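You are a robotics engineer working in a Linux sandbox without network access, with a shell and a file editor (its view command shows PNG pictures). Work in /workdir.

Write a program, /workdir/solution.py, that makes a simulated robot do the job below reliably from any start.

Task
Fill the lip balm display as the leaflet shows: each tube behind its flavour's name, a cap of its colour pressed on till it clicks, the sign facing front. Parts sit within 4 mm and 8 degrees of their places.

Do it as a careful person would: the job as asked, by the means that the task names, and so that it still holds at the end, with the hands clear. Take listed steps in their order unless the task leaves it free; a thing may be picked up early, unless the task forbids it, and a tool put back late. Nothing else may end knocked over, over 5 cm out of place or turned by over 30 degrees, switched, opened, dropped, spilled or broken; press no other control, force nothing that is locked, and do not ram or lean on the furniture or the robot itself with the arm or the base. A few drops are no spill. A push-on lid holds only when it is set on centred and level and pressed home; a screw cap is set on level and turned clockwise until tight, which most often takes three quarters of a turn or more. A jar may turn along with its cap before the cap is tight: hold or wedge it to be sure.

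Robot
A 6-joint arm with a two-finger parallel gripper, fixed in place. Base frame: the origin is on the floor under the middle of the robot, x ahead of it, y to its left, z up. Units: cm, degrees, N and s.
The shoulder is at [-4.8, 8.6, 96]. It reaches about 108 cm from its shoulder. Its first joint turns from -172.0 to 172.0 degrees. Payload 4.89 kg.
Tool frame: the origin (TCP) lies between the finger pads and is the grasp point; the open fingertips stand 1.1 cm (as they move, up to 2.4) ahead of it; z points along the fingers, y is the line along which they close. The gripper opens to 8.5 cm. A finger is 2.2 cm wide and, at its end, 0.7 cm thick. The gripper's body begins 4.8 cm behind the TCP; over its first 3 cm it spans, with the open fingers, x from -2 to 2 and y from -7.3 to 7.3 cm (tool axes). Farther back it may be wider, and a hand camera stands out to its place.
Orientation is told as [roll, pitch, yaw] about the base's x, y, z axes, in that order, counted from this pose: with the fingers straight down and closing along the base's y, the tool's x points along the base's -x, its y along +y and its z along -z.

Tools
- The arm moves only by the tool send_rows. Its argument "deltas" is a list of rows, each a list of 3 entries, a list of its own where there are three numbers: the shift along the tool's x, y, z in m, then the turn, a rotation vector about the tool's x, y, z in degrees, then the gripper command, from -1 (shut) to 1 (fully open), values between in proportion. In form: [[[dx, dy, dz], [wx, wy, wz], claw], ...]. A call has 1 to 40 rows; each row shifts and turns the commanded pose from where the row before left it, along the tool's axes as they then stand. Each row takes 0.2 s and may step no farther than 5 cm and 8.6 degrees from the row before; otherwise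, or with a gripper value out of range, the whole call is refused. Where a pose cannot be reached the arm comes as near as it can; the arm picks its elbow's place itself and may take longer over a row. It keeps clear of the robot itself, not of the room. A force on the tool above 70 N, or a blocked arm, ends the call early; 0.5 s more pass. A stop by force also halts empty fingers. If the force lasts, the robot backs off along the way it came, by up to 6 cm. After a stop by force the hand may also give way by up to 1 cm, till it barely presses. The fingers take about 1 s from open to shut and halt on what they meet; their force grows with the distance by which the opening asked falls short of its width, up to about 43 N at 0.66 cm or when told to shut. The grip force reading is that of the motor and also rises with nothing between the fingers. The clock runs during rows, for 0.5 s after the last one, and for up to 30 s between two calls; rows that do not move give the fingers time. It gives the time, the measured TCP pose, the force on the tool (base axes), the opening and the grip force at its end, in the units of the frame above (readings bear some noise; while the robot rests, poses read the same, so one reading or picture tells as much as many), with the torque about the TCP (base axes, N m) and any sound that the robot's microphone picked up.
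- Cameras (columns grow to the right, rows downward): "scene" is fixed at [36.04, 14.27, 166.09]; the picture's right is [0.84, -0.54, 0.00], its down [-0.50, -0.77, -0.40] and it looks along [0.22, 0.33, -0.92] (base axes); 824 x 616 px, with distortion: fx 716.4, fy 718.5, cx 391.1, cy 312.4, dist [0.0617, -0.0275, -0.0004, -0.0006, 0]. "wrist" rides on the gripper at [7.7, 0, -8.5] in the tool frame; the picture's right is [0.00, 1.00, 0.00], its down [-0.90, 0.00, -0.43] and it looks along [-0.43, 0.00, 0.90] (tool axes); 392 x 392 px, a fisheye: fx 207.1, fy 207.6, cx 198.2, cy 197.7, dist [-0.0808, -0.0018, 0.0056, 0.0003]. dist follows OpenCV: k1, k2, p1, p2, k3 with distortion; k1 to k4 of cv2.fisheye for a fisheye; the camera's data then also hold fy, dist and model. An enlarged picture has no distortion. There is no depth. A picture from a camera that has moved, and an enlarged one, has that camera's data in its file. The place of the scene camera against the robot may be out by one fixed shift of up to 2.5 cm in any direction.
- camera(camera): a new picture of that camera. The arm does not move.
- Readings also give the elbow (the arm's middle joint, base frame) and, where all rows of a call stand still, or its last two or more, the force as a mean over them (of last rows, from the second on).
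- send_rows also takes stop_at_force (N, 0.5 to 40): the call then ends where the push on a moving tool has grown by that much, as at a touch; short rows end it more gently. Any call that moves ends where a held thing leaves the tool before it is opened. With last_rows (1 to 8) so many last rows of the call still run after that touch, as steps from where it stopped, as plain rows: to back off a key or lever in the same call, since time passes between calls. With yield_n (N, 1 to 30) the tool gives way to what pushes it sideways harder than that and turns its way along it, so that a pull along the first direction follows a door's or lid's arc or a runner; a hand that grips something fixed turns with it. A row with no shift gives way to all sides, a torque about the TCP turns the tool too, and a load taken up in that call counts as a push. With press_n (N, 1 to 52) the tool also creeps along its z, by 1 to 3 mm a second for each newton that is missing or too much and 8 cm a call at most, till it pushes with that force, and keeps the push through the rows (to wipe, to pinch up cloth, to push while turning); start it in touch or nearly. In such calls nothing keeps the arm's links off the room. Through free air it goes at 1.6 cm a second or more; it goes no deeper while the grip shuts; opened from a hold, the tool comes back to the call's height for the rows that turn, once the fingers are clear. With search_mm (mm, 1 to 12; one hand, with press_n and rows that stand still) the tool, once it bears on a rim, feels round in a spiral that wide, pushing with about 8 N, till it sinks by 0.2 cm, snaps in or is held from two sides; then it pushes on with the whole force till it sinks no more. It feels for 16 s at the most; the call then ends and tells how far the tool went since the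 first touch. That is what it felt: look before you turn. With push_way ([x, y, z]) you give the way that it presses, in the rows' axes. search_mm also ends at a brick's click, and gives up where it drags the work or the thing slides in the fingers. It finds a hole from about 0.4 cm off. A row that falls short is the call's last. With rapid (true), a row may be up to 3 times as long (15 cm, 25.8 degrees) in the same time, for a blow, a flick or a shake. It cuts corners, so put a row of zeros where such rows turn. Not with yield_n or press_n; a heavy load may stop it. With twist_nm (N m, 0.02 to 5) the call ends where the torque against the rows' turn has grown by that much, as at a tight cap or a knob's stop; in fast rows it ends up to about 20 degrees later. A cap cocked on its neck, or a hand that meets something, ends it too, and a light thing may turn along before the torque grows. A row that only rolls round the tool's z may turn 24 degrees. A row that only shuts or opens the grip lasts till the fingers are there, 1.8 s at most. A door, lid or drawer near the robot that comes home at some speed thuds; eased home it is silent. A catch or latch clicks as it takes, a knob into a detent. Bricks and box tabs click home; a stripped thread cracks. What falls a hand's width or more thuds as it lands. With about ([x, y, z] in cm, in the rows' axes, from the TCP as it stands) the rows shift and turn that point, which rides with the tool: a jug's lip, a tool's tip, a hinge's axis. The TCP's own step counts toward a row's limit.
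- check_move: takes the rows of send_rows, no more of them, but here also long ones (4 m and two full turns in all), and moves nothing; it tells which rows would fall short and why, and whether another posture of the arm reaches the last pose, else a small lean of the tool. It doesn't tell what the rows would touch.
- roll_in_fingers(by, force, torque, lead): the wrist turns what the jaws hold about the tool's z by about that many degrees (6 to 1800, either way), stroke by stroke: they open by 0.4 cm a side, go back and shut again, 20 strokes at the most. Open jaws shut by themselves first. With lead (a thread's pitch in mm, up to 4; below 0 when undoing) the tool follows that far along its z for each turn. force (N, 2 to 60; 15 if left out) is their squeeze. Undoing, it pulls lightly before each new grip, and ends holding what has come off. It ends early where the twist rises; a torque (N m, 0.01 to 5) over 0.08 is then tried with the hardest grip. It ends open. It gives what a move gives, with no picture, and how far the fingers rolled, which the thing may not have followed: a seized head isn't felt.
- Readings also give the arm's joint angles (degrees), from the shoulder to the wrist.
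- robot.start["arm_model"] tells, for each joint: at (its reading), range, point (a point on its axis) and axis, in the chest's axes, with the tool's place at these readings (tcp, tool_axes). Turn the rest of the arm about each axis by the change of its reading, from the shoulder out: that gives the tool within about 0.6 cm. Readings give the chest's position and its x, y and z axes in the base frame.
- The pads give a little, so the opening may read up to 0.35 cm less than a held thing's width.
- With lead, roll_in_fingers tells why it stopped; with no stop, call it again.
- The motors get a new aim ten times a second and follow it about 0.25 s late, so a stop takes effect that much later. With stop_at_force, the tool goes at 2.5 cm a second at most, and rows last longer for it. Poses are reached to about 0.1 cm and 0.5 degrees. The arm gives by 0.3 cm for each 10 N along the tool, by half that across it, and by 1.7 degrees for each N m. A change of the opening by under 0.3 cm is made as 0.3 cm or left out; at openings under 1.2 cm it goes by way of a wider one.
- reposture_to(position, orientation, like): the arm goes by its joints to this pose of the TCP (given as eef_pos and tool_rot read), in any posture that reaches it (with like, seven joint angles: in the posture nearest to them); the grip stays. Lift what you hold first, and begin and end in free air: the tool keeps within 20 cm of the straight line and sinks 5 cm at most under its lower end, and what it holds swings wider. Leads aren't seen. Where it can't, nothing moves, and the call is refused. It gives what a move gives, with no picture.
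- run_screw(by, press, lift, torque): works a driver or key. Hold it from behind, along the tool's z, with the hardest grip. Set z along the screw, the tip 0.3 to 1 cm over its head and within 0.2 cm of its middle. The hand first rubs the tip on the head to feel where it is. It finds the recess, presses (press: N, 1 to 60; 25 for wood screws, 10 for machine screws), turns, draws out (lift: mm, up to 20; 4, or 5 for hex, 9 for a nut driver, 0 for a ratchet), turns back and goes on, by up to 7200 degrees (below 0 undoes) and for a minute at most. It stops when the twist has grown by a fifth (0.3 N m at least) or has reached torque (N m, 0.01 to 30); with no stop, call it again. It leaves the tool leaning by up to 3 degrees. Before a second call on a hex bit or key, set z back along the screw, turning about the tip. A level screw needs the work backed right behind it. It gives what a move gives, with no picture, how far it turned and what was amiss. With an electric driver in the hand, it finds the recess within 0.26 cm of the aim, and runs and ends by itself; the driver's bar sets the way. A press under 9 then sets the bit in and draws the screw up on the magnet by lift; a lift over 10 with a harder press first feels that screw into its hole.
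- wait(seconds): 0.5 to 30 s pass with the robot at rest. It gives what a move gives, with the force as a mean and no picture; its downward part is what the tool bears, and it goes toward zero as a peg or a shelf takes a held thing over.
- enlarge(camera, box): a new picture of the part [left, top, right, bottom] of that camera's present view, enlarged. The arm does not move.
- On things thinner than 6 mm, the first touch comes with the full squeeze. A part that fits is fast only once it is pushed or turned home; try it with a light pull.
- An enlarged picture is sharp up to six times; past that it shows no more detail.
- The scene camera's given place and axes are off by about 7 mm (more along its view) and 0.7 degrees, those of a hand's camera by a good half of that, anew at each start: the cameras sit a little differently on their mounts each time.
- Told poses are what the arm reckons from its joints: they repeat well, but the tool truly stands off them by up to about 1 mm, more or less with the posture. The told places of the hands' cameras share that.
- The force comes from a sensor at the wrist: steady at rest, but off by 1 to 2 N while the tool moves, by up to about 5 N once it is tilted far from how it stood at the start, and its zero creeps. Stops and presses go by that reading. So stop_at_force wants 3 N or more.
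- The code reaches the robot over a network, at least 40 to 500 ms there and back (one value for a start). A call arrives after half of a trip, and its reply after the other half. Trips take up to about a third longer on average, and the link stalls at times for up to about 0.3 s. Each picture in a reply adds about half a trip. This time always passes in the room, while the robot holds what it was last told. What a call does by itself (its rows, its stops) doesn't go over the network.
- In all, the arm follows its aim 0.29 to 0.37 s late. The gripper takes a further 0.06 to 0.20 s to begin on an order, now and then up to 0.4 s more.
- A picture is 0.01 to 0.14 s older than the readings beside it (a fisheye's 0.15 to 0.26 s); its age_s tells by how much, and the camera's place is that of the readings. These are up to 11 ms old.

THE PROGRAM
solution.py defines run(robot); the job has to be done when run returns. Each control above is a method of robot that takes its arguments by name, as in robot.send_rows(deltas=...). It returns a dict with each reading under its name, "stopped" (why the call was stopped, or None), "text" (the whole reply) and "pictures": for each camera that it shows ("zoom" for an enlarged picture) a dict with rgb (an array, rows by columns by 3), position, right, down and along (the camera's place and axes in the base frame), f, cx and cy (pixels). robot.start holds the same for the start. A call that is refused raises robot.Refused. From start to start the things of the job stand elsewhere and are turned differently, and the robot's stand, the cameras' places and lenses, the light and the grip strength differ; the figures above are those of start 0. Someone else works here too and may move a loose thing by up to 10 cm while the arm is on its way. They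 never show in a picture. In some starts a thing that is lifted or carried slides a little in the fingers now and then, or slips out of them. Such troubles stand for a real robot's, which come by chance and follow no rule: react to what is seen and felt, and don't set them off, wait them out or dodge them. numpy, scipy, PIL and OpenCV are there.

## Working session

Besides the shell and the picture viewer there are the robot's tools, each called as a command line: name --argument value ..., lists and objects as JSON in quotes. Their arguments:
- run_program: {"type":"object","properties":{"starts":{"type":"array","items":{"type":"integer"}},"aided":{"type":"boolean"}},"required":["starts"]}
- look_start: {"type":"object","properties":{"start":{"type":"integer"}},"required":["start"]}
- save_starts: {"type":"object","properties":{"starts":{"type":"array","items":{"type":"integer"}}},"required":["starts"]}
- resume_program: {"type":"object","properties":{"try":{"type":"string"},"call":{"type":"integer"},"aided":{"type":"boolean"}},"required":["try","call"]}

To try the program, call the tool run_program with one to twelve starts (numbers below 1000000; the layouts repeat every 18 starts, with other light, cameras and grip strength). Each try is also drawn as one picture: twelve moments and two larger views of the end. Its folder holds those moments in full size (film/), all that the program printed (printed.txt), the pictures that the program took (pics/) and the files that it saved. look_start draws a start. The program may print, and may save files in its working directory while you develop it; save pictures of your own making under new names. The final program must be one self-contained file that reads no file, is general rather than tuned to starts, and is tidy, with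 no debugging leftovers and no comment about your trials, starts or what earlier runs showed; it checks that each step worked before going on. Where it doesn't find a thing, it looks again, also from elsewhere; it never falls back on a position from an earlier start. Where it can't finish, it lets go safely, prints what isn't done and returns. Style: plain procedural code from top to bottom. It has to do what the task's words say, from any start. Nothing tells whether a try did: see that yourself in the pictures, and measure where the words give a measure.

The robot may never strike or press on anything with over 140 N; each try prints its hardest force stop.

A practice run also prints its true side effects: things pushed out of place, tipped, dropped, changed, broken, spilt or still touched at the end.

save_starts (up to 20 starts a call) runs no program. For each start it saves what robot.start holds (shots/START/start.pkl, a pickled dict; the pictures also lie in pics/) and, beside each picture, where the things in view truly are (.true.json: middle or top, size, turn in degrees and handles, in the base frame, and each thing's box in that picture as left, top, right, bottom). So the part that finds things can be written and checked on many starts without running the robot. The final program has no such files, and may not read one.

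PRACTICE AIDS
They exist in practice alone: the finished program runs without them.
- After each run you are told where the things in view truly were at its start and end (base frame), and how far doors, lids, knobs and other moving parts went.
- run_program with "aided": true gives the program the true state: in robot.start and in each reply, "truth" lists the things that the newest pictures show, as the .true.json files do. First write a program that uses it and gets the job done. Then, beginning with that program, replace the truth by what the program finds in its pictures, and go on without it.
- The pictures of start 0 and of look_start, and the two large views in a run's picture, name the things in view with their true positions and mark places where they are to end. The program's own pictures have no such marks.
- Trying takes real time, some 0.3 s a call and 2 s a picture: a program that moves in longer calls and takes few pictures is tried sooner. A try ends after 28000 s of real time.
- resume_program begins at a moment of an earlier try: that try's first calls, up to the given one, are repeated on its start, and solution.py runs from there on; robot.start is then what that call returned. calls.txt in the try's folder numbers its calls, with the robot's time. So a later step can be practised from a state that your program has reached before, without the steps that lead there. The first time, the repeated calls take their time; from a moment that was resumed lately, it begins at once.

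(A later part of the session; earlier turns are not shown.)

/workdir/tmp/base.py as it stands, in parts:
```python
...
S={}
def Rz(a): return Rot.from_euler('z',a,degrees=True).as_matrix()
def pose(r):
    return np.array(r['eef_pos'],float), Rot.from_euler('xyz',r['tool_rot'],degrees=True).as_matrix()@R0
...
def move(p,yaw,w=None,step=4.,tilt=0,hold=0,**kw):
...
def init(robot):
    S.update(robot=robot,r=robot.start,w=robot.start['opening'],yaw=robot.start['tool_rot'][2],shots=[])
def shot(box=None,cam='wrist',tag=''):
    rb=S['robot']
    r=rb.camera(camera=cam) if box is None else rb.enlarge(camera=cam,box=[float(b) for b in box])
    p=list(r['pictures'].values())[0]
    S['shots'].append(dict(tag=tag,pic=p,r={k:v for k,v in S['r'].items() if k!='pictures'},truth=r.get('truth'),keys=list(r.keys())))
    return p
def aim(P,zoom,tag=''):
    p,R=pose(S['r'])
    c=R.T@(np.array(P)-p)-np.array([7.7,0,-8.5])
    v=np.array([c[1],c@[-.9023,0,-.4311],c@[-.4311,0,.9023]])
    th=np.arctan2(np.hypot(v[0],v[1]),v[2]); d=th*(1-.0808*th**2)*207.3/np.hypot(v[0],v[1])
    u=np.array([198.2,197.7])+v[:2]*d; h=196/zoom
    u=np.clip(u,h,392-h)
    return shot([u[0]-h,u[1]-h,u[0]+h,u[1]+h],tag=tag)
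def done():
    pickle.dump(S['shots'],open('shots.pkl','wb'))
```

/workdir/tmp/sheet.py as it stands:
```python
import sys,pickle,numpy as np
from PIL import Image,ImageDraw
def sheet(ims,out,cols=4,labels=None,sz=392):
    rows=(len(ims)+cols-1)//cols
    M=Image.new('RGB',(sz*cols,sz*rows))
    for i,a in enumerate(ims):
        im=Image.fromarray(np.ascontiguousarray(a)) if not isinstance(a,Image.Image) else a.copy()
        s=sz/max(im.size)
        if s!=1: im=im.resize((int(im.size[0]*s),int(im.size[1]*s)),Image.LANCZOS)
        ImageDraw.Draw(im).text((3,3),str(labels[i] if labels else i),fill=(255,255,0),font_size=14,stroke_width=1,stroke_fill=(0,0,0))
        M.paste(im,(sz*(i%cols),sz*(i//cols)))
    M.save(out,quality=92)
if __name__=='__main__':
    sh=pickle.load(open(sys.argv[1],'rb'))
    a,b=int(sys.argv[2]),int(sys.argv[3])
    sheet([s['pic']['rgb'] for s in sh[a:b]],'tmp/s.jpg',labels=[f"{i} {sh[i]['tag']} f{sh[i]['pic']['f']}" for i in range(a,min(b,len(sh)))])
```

```bash
cd /workdir; grep -v -E "^(time_s|eef_pos|tool_rot|contact_f|ft_t|opening|gripper_f|joint|elbow|chest)" runs/006_start7/printed.txt | grep -v -E "54.4, 60.0|57.1, 65.9|54.1, 23.9|57.7, 19.3" | sed "s/'size': \[[^]]*\], //; s/'name': //" | cut -c1-210; python3 tmp/sheet.py runs/006_start7/shots.pkl 0 16; cp tmp/s.jpg tmp/s1.jpg;  python3 tmp/sheet.py runs/006_start7/shots.pkl 16 34
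```

```text
move [ 70.   17.1 100. ] 65 err [-0.03 -0.05 -0.01] [-0.04 -0.09  0.1 ] F [-0.2, 0.6, -0.2] open 2.99 0.2 None [-0.1, -0.04, 0.0] {}
move [70.  17.1 81.4] 65 err [ 0.04 -0.02  0.  ] [-0.08 -0.18  0.  ] F [-0.3, 0.1, 0.6] open 2.99 0.0 None [-0.03, -0.03, 0.02] {}
move [70.  17.1 81.4] 65 err [ 0.04 -0.02  0.  ] [-0.08 -0.18  0.  ] F [-0.2, 0.6, 0.6] open 0.61 41.0 None [-0.08, -0.01, 0.01] {'mean force': [-0.21, 0.41, 0.68]}
move [70.  17.1 95. ] 65 err [-0.01 -0.01  0.  ] [-0.08 -0.18  0.  ] F [0.1, 0.7, -0.5] open 0.61 41.2 None [-0.1, 0.03, -0.01] {}
    {'display sign', 'centre': [70.0, 17.1, 91.6], 'yaw': -115.0, 'tilt': 0, 'foot_top_z': [88.1, 95.1]}
move [72.65 41.31 95.  ] 102.3 err [ 0.03 -0.01 -0.04] [ 0.06 -0.29 -0.1 ] F [-0.4, 0.0, -0.5] open 0.61 40.7 None [0.0, -0.05, 0.0] {}
move [72.65 41.31 90.2 ] 102.3 err [ 0.02 -0.08 -0.06] [ 0.06 -0.29 -0.1 ] F [-0.1, 0.5, 0.1] open 0.61 41.4 None [-0.08, -0.01, 0.01] {}
    {'display sign', 'centre': [72.7, 41.2, 86.8], 'yaw': -78.0, 'tilt': 0, 'foot_top_z': [83.2, 90.3]}
move [72.65 41.31 85.  ] 102.3 err [ 0.04 -0.06  2.81] [ 0.06 -0.29 -0.1 ] F [0.0, 0.1, 1.2] open 0.61 41.0 stopped in row 11: the force on the tool changed by as much as was asked; the commanded pose now lies 
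stopped in row 11: the force on the tool changed by as much as was asked; the commanded pose now lies on the row's line, as far along as the tool got
    {'display sign', 'centre': [72.7, 41.3, 84.4], 'yaw': -78.0, 'tilt': 0, 'foot_top_z': [80.9, 87.9]}
move [72.69 41.25 87.81] 102.3 err [ 0.01  0.01 -0.01] [-0.18  0.37 -0.1 ] F [-0.8, 0.4, 0.4] open 2.2 0.0 None [-0.06, -0.1, 0.0] {'mean force': [-0.51, 0.69, 0.44]}
move [72.69 41.25 95.81] 102.3 err [ 0.03  0.01 -0.05] [-0.18  0.37 -0.1 ] F [0.3, 0.6, -0.3] open 2.2 0.1 None [-0.11, 0.04, 0.01] {}
    {'lip balm display', 'centre': [66.2, 39.9, 78.2], 'yaw': -77.0, 'tilt': 0, 'foot_top_z': [74.0, 82.5]}
    {'display sign', 'centre': [72.7, 41.3, 84.4], 'yaw': -78.0, 'tilt': 0, 'foot_top_z': [80.9, 87.9]}
move [51.8 54.1 96. ] 21 err [ 0.02 -0.04  0.08] [-0.07  0.19 -0.1 ] F [0.4, 0.3, -0.2] open 2.81 0.1 None [-0.05, 0.06, 0.01] {}
move [51.8  54.1  80.05] 21 err [-0.09  0.01  0.12] [ 0.02  0.22 -0.  ] F [0.0, -0.1, 0.6] open 2.81 0.0 None [0.02, 0.01, 0.01] {}
move [51.8  54.1  80.05] 21 err [-0.09  0.01  0.13] [ 0.02  0.22 -0.  ] F [0.2, 0.0, 0.7] open 1.51 42.6 None [0.01, 0.04, 0.01] {'mean force': [0.06, 0.01, 0.72]}
move [51.8 54.1 92. ] 21 err [-0.01 -0.01  0.1 ] [ 0.02  0.22 -0.  ] F [-0.2, 0.1, 0.2] open 1.51 42.8 None [0.01, -0.03, 0.0] {}
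    {'mint lip balm', 'centre': [51.8, 54.1, 89.5], 'yaw': -20.0, 'tilt': 0, 'foot_top_z': [86.4, 92.7]}
move [67.97 45.4  92.  ] 12.3 err [0.01 0.01 0.07] [-0.06  0.29  0.1 ] F [-0.4, 0.4, -0.4] open 1.48 42.8 None [-0.07, -0.05, 0.01] {}
move [67.97 45.4  85.6 ] 12.3 err [0.   0.02 0.03] [-0.16  0.27  0.1 ] F [-0.6, 0.5, 0.5] open 1.48 42.8 None [-0.08, -0.09, 0.01] {}
    {'mint lip balm', 'centre': [68.0, 45.4, 83.1], 'yaw': -31.0, 'tilt': 0, 'foot_top_z': [79.9, 86.2]}
move [67.97 45.4  81.  ] 12.3 err [-0.03  0.03  2.5 ] [-0.06  0.29  0.1 ] F [0.1, 0.6, 0.5] open 1.48 42.7 stopped in row 10: the force on the tool changed by as much as was asked; the commanded pose now lies o
stopped in row 10: the force on the tool changed by as much as was asked; the commanded pose now lies on the row's line, as far along as the tool got
    {'mint lip balm', 'centre': [68.0, 45.4, 80.9], 'yaw': -31.0, 'tilt': 0, 'foot_top_z': [77.8, 84.1]}
move [67.94 45.43 83.5 ] 12.3 err [0. 0. 0.] [-0.16  0.27  0.1 ] F [0.2, 0.3, 0.4] open 2.75 0.0 None [-0.04, 0.03, 0.01] {'mean force': [-0.03, 0.45, 0.28]}
move [67.94 45.43 89.5 ] 12.3 err [-0.05 -0.03 -0.01] [-0.02  0.1   0.1 ] F [-0.3, 0.3, 0.1] open 2.75 0.1 None [-0.05, -0.02, -0.01] {}
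    {'mint lip balm', 'centre': [68.0, 45.4, 80.9], 'yaw': -31.0, 'tilt': 0, 'foot_top_z': [77.8, 84.0]}
move [67.94 45.43 95.5 ] 12.3 err [-0.05 -0.01 -0.03] [-0.02  0.1   0.1 ] F [-0.3, 0.0, 0.5] open 2.75 0.1 None [0.0, -0.03, 0.01] {}
move [49.  16.2 94. ] -7 err [-0.06 -0.01 -0.03] [-0.04 -0.3  -0.1 ] F [-0.4, 1.2, 0.3] open 2.75 0.1 None [-0.18, -0.04, 0.0] {}
move [49.  16.2 77.3] -7 err [-0.02  0.03 -0.12] [-0.22 -0.17 -0.1 ] F [0.1, 0.6, 0.9] open 2.75 0.1 None [-0.07, 0.02, 0.0] {}
move [49.  16.2 77.3] -7 err [-0.03  0.04 -0.12] [-0.22 -0.17 -0.1 ] F [-0.2, 0.4, 0.9] open 1.59 43.1 None [-0.05, -0.02, 0.0] {'mean force': [-0.02, 0.56, 0.7]}
move [49.  16.2 94. ] -7 err [-0.06  0.01 -0.03] [-0.09  0.11 -0.1 ] F [-0.1, 0.6, 0.1] open 1.59 43.2 None [-0.08, -0.01, 0.0] {}
    {'green cap', 'centre': [49.0, 16.2, 92.1], 'yaw': -97.0, 'tilt': 0, 'foot_top_z': [91.2, 93.0]}
move [67.97 45.4  94.  ] 12.3 err [-0.03  0.04 -0.11] [ 0.17  0.14 -0.3 ] F [-0.2, 0.7, -0.3] open 1.59 42.8 None [-0.09, -0.02, -0.01] {}
move [67.97 45.4  87.6 ] 12.3 err [ 0.02 -0.02 -0.04] [-0.05 -0.22  0.2 ] F [-0.1, 0.5, 0.5] open 1.59 42.9 None [-0.08, -0.01, 0.02] {}
    {'green cap', 'centre': [68.0, 45.4, 85.7], 'yaw': -78.0, 'tilt': 0, 'foot_top_z': [84.8, 86.6]}
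move [67.97 45.4  83.  ] 12.3 err [ 0.03 -0.04  2.62] [ 0.04 -0.2   0.2 ] F [-0.1, 0.5, 1.3] open 1.59 42.5 stopped in row 13: the force on the tool changed by as much as was asked; the commanded pose now lies 
stopped in row 13: the force on the tool changed by as much as was asked; the commanded pose now lies on the row's line, as far along as the tool got
    {'green cap', 'centre': [68.0, 45.4, 83.7], 'yaw': -78.0, 'tilt': 0, 'foot_top_z': [82.8, 84.6]}
move [68.   45.36 84.12] 12.3 err [0.08 0.09 1.33] [ 0.14 -0.17 -0.3 ] F [-1.8, -0.6, 24.7] open 1.59 42.9 None [-0.05, 0.06, 0.01] {'heard': 'snap'}
heard: snap
    {'green cap', 'centre': [68.1, 45.5, 83.5], 'yaw': -78.0, 'tilt': 0, 'foot_top_z': [82.6, 84.4]}
move [68.08 45.45 85.45] 12.3 err [-0.06  0.09 -0.04] [ 0.   0.  -0.3] F [0.1, 0.5, 0.4] open 2.81 0.0 None [-0.06, 0.01, 0.0] {'mean force': [-0.03, 0.52, 0.01]}
move [68.08 45.45 91.45] 12.3 err [ 0.01  0.04 -0.04] [ 0.   0.  -0.3] F [-0.1, 0.3, -0.5] open 2.81 0.0 None [-0.05, -0.01, 0.01] {}
    {'mint lip balm', 'centre': [68.0, 45.4, 80.9], 'yaw': -32.0, 'tilt': 0, 'foot_top_z': [77.8, 84.0]}
    {'green cap', 'centre': [68.0, 45.4, 83.6], 'yaw': -78.0, 'tilt': 0, 'foot_top_z': [82.7, 84.5]}
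```

View /workdir/tmp/s1.jpg

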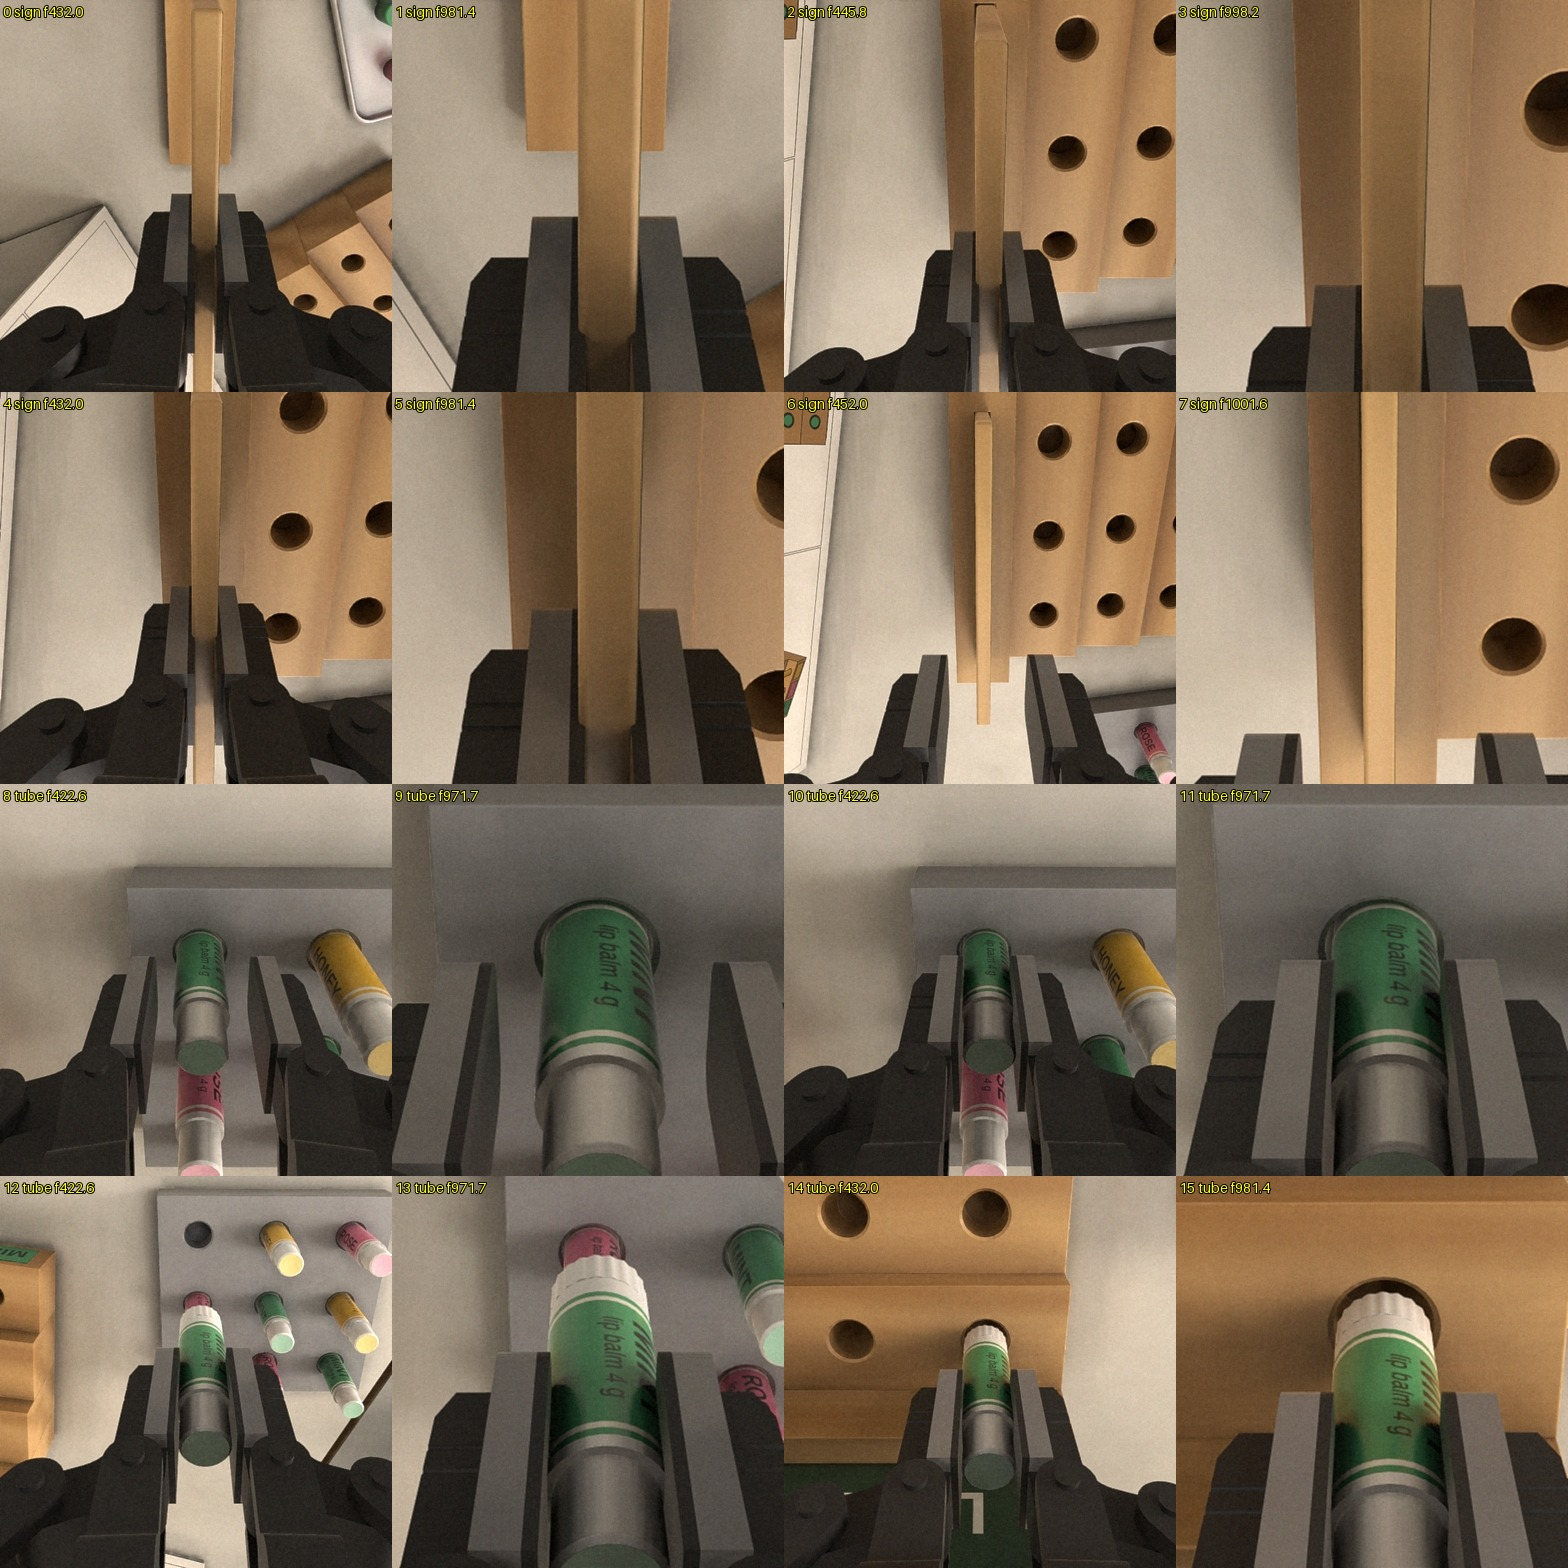

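View /workdir/tmp/s.jpg

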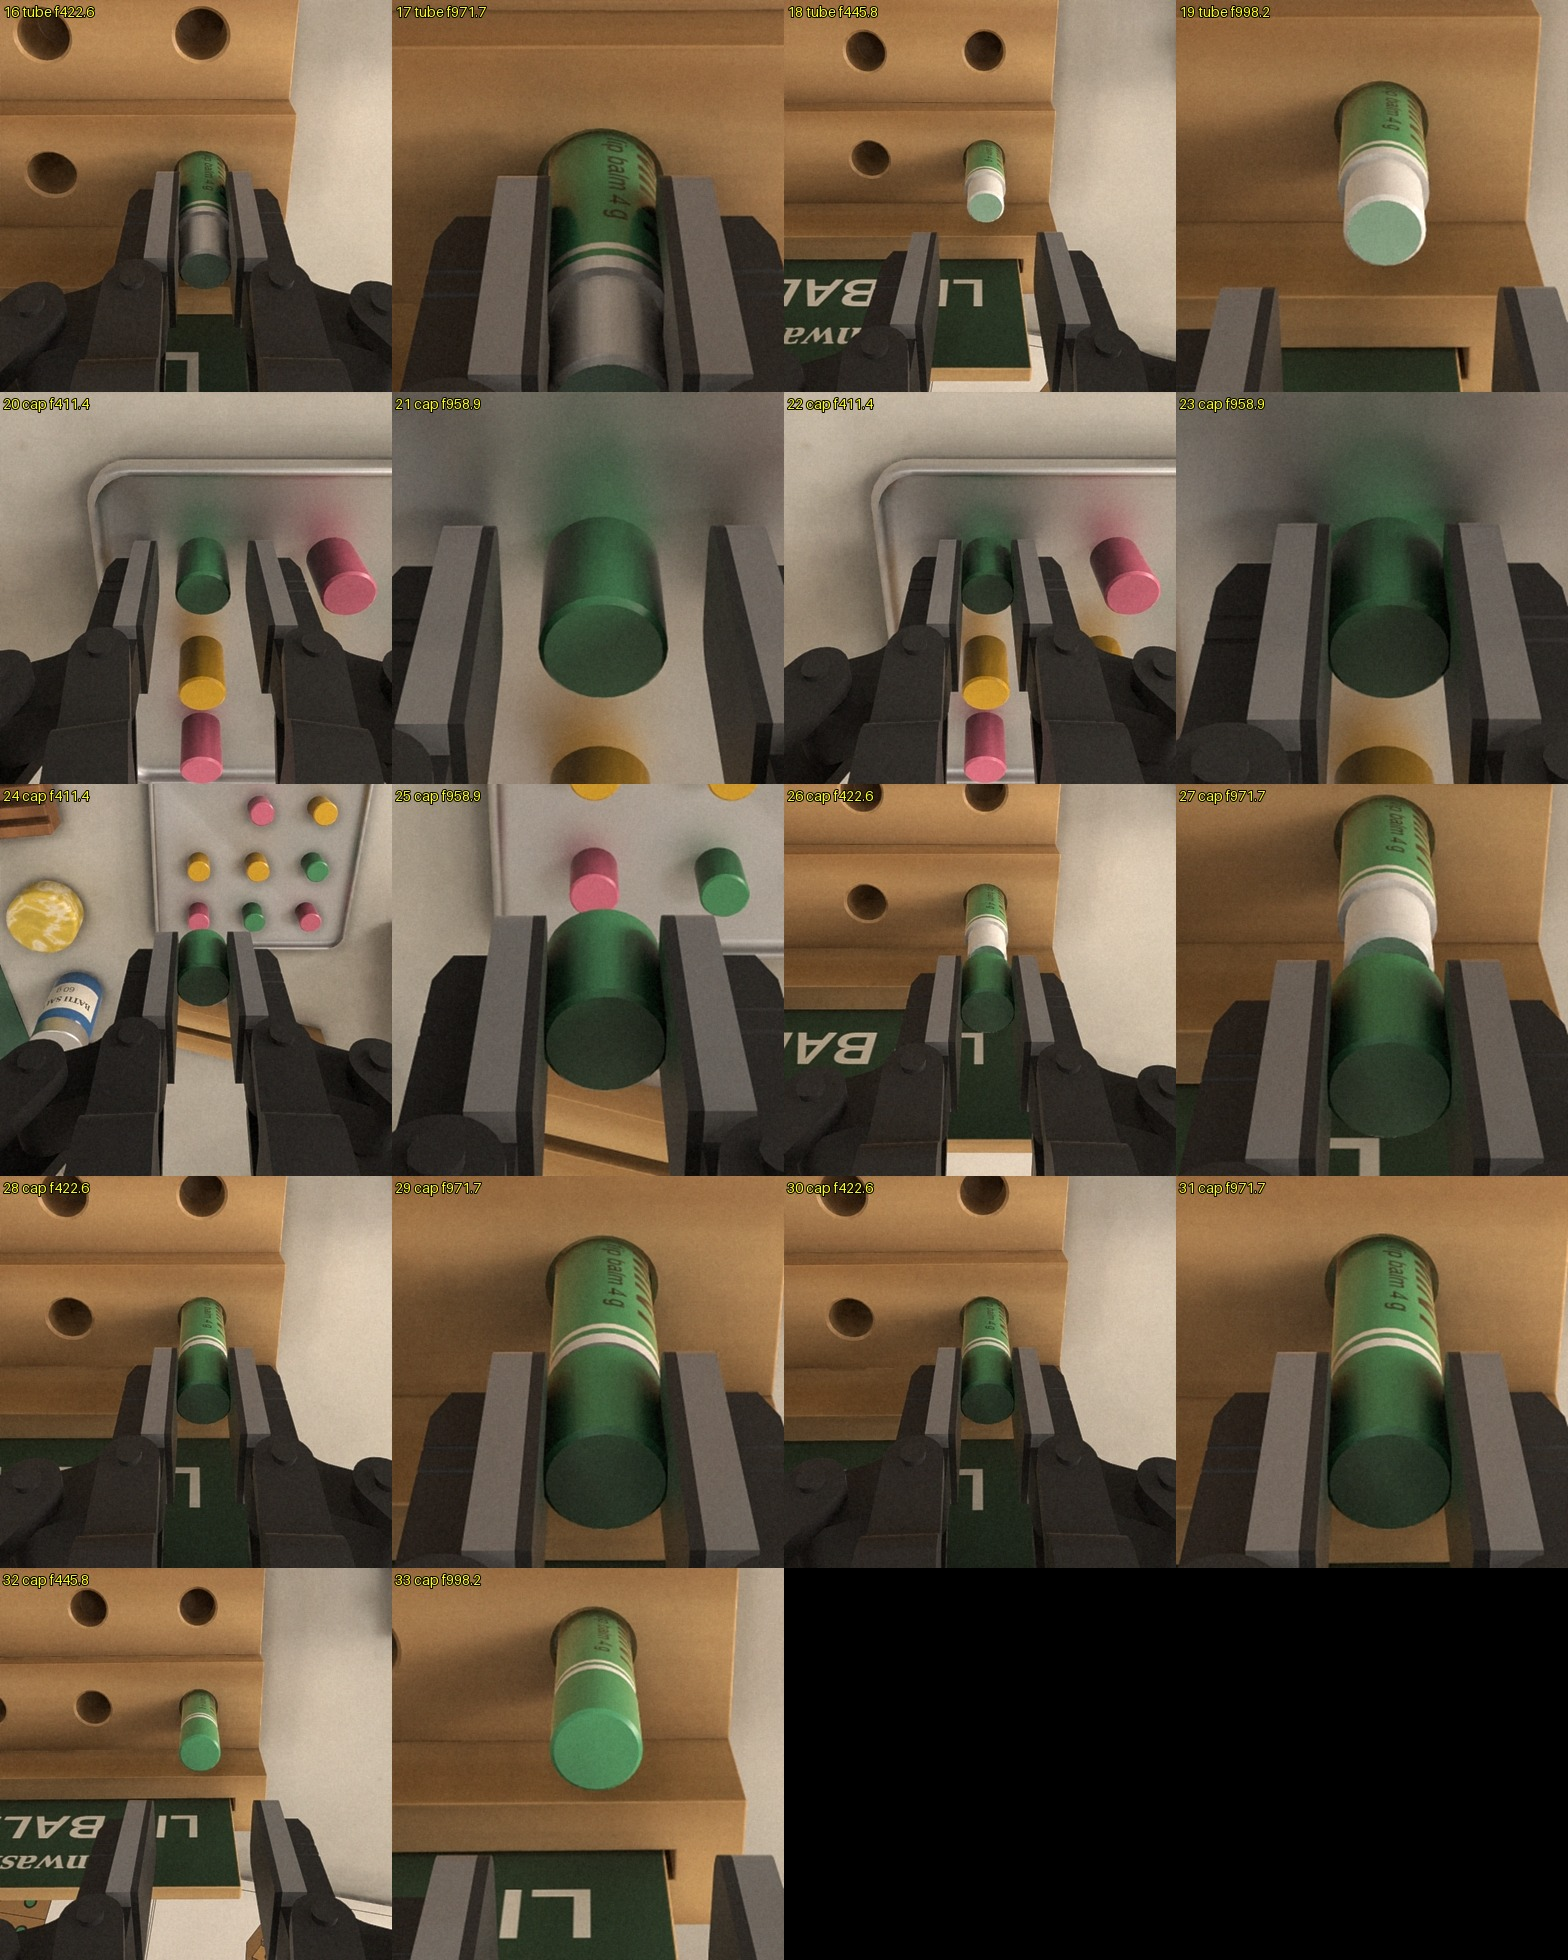

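```bash
cd /workdir; sed -e "s/^    print('move'.*/    S['ex']=ex\n    if r['stopped'] and 'force on the tool changed' not in r['stopped'] or set(ex)-{'mean force'}: print('      !',r['stopped'],ex,r['eef_pos'])/" tmp/base.py > tmp/base2.py; cat tmp/base2.py > solution.py; cat >> solution.py <<'E'
K={}
def upd(tr):
    for t in tr or []:
        c=np.array(t['centre']); L=K.setdefault(t['name'],[])
        d=[np.linalg.norm(c-np.array(u['centre'])) for u in L]
        if d and min(d)<1.5: L[int(np.argmin(d))].update(t)
        else:
            if S.get('watch') and ('cap' in t['name'] or 'balm' in t['name'] or 'sign' in t['name']) and c[2]<79: print('      new',t)
            L.append(dict(t))
def look(P,zoom,tag):
    aim(P,zoom,tag); return S['shots'][-1]['truth']
def near(tr,name,P):
    L=[t for t in tr if t['name']==name]
    if not L: return None
    return min(L,key=lambda t:np.linalg.norm(np.array(t['centre'])-P))
def held(name,z,tag):
    p,R=pose(S['r'])
    t=near(look(p+R@[0,0,z],3.5,tag),name,p)
    if t is None: print('   ',tag,'not seen',S['r']['opening']); return None
    o=R.T@(np.array(t['centre'])-p)
    print('   ',tag,'in hand',o.round(2),'tilt',t['tilt'],'open',S['r']['opening'],'t',S['r']['time_s'])
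    return o if np.linalg.norm(o)<6 else None
def wrap(a,c=20): return (a-c+180)%360-180+c
def run(robot):
    init(robot)
    try: job(robot)
    finally: done()
def job(robot):
    p,_=pose(S['r'])
    T0=robot.start['truth']
    move([p[0],p[1],112],0,8.5)
    move([62,38,112],0,8.5,hold=2); shot(tag='over'); T1=S['shots'][-1]['truth']
    for P in ([55,20,75],[60,58,78],[68,38,78],[72,17,78]): look(P,3,'overz')
    D=near(T1,'lip balm display',p); D0=near(T0,'lip balm display',p); print(D0,D)
    dy=wrap(D['yaw']+90); Dc=np.array(D['centre'])
    for yaw,off,z,tl in ((0,0,102,0),(90,0,102,0),(-90,0,102,0),(0,6,100,20),(0,-8,100,-20)):
        move([*(Dc[:2]+(Rz(yaw)@[off,0,0])[:2]),z],yaw,8.5,tilt=tl,hold=2)
        look(Dc,2,'disp')
    move([*Dc[:2],102],0)
    def L(x,y,z): return np.array([*D['centre'][:2],0])+Rz(D['yaw'])@[x,y,z]
    def carry(name,z,tgt,yaw,zh):
        p,_=pose(S['r'])
        move([p[0],p[1],zh],S['yaw'],step=2,hold=1)
        o=held(name,z,'lift')
        if o is None: return
        move([tgt[0],tgt[1],zh],yaw,step=3)
        move(tgt,yaw,step=2,hold=1)
        o=held(name,z,'hover')
        t=near(look(np.array(tgt)-[0,0,7],2,'target'),'lip balm display',Dc)
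        if t and (np.linalg.norm(np.array(t['centre'])-D['centre'])>.15 or t['yaw']!=D['yaw']): print('      display moved',t); D.update(t)
        return o
    def find(name,P,top,yaw,zh):
        for k in range(3):
            move([P[0],P[1],zh],yaw,2.7)
            move([P[0],P[1],top+5.3],yaw,step=3,hold=1)
            tr=look([P[0],P[1],top],2,'pick2')
            t=near(tr,name,P)
            if t and np.linalg.norm(np.array(t['centre'])-P)<.3:
                look([P[0],P[1],top],5,'pick5'); return np.array(t['centre']),t
            print('    MOVED',name,P,t,S['r']['time_s'])
            move([P[0],P[1],zh+6],yaw); shot(tag='refind'); t=near(S['shots'][-1]['truth'],name,P) or t
            print('      ',[(u['name'],u['centre'],u['yaw']) for u in S['shots'][-1]['truth']])
            if t is None: return None,None
            P=np.array(t['centre'])
        return None,None
    G=near(T1,'display sign',p); gy=wrap(G['yaw']+180); sy=dy+90
    if sy>185: gy-=180; sy-=180
    P,t=find('display sign',np.array(G['centre']),81.5,gy,100)
    gy+=wrap(t['yaw']-G['yaw'],0)
    move([P[0],P[1],81.4],gy,step=2,hold=1); move([P[0],P[1],81.4],gy,0,hold=3)
    o=carry('display sign',4,L(0,6.6,90.2),sy,93)
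    if o is not None:
        q=L(0,6.6,90.2)-(pose(S['r'])[1]@o)*[1,1,0]
        move(q,sy); r=move(q-[0,0,4],sy,step=.3,stop_at_force=6); print('sign',r['eef_pos'])
        p,_=pose(r); move(p,sy,2.4,hold=2); move(p+[0,0,8],sy,step=2); print(near(look(L(0,6.6,87),2,'done'),'display sign',p))
    items={}
    for s in S['shots']:
        if s['tag'] in('over','overz'):
            for t in s['truth']:
                l=items.setdefault(t['name'],[])
                if not any(np.linalg.norm(np.array(t['centre'])-u)<1 for u in l): l.append(np.array(t['centre']))
    for row,(y,zt) in enumerate(((2.9,79.4),(-1.5,78.2),(-5.9,77.))):
        for kind in (0,1):
            for x,names in zip((-5,0,5),(('mint lip balm','green cap'),('rose lip balm','pink cap'),('honey lip balm','yellow cap'))):
                name=names[kind]; print(row,name)
                if not items.get(name): print('   none'); continue
                P=items[name].pop(0)
                yaw=float(np.clip(dy,-30,90))
                P,t=find(name,P,(80.7,76.2)[kind],yaw,94 if kind==0 else 92)
                if P is None: continue
                g=[P[0],P[1],(80.3,77.3)[kind]]
                move(g,yaw,step=2,hold=1); move(g,yaw,0,hold=3)
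                zh=zt+(6.6,8.2)[kind]
                o=carry(name,(3,2.3)[kind],L(x,y,zh),dy,(96,93)[kind])
                if o is None:
                    p,_=pose(S['r']); move([p[0],p[1],100],S['yaw'],2.7); shot(tag='lost'); print('    LOST',[(u['centre'],u['tilt']) for u in S['shots'][-1]['truth'] if u['name']==name]); shot(cam='scene',tag='lost'); continue
                q=L(x,y,zh)-(pose(S['r'])[1]@o)*[1,1,0]*(np.hypot(*o[:2])>.15)
                move(q,dy); r=move(q-[0,0,4],dy,step=.3,stop_at_force=4); p,_=pose(r)
                print('    touch',round(p[2]-zt,2))
                if kind: r=move(p-[0,0,1.5],dy,step=.1,stop_at_force=22); p,_=pose(r); move(p,dy)
                move(p,dy,2.7,hold=2); move(p+[0,0,5.5],dy,step=2)
                t=near(look(L(x,y,zt+4),3,'done'),name,L(x,y,zt+4))
                print('    done',t and (Rz(-D['yaw'])@(np.array(t['centre'])-L(x,y,zt))).round(2),t and t['tilt'])
                move([p[0],p[1],93],dy)
    move([*Dc[:2],104],dy,8.5,hold=1); look(Dc,2,'end')
E
```

```text
(no output)
```

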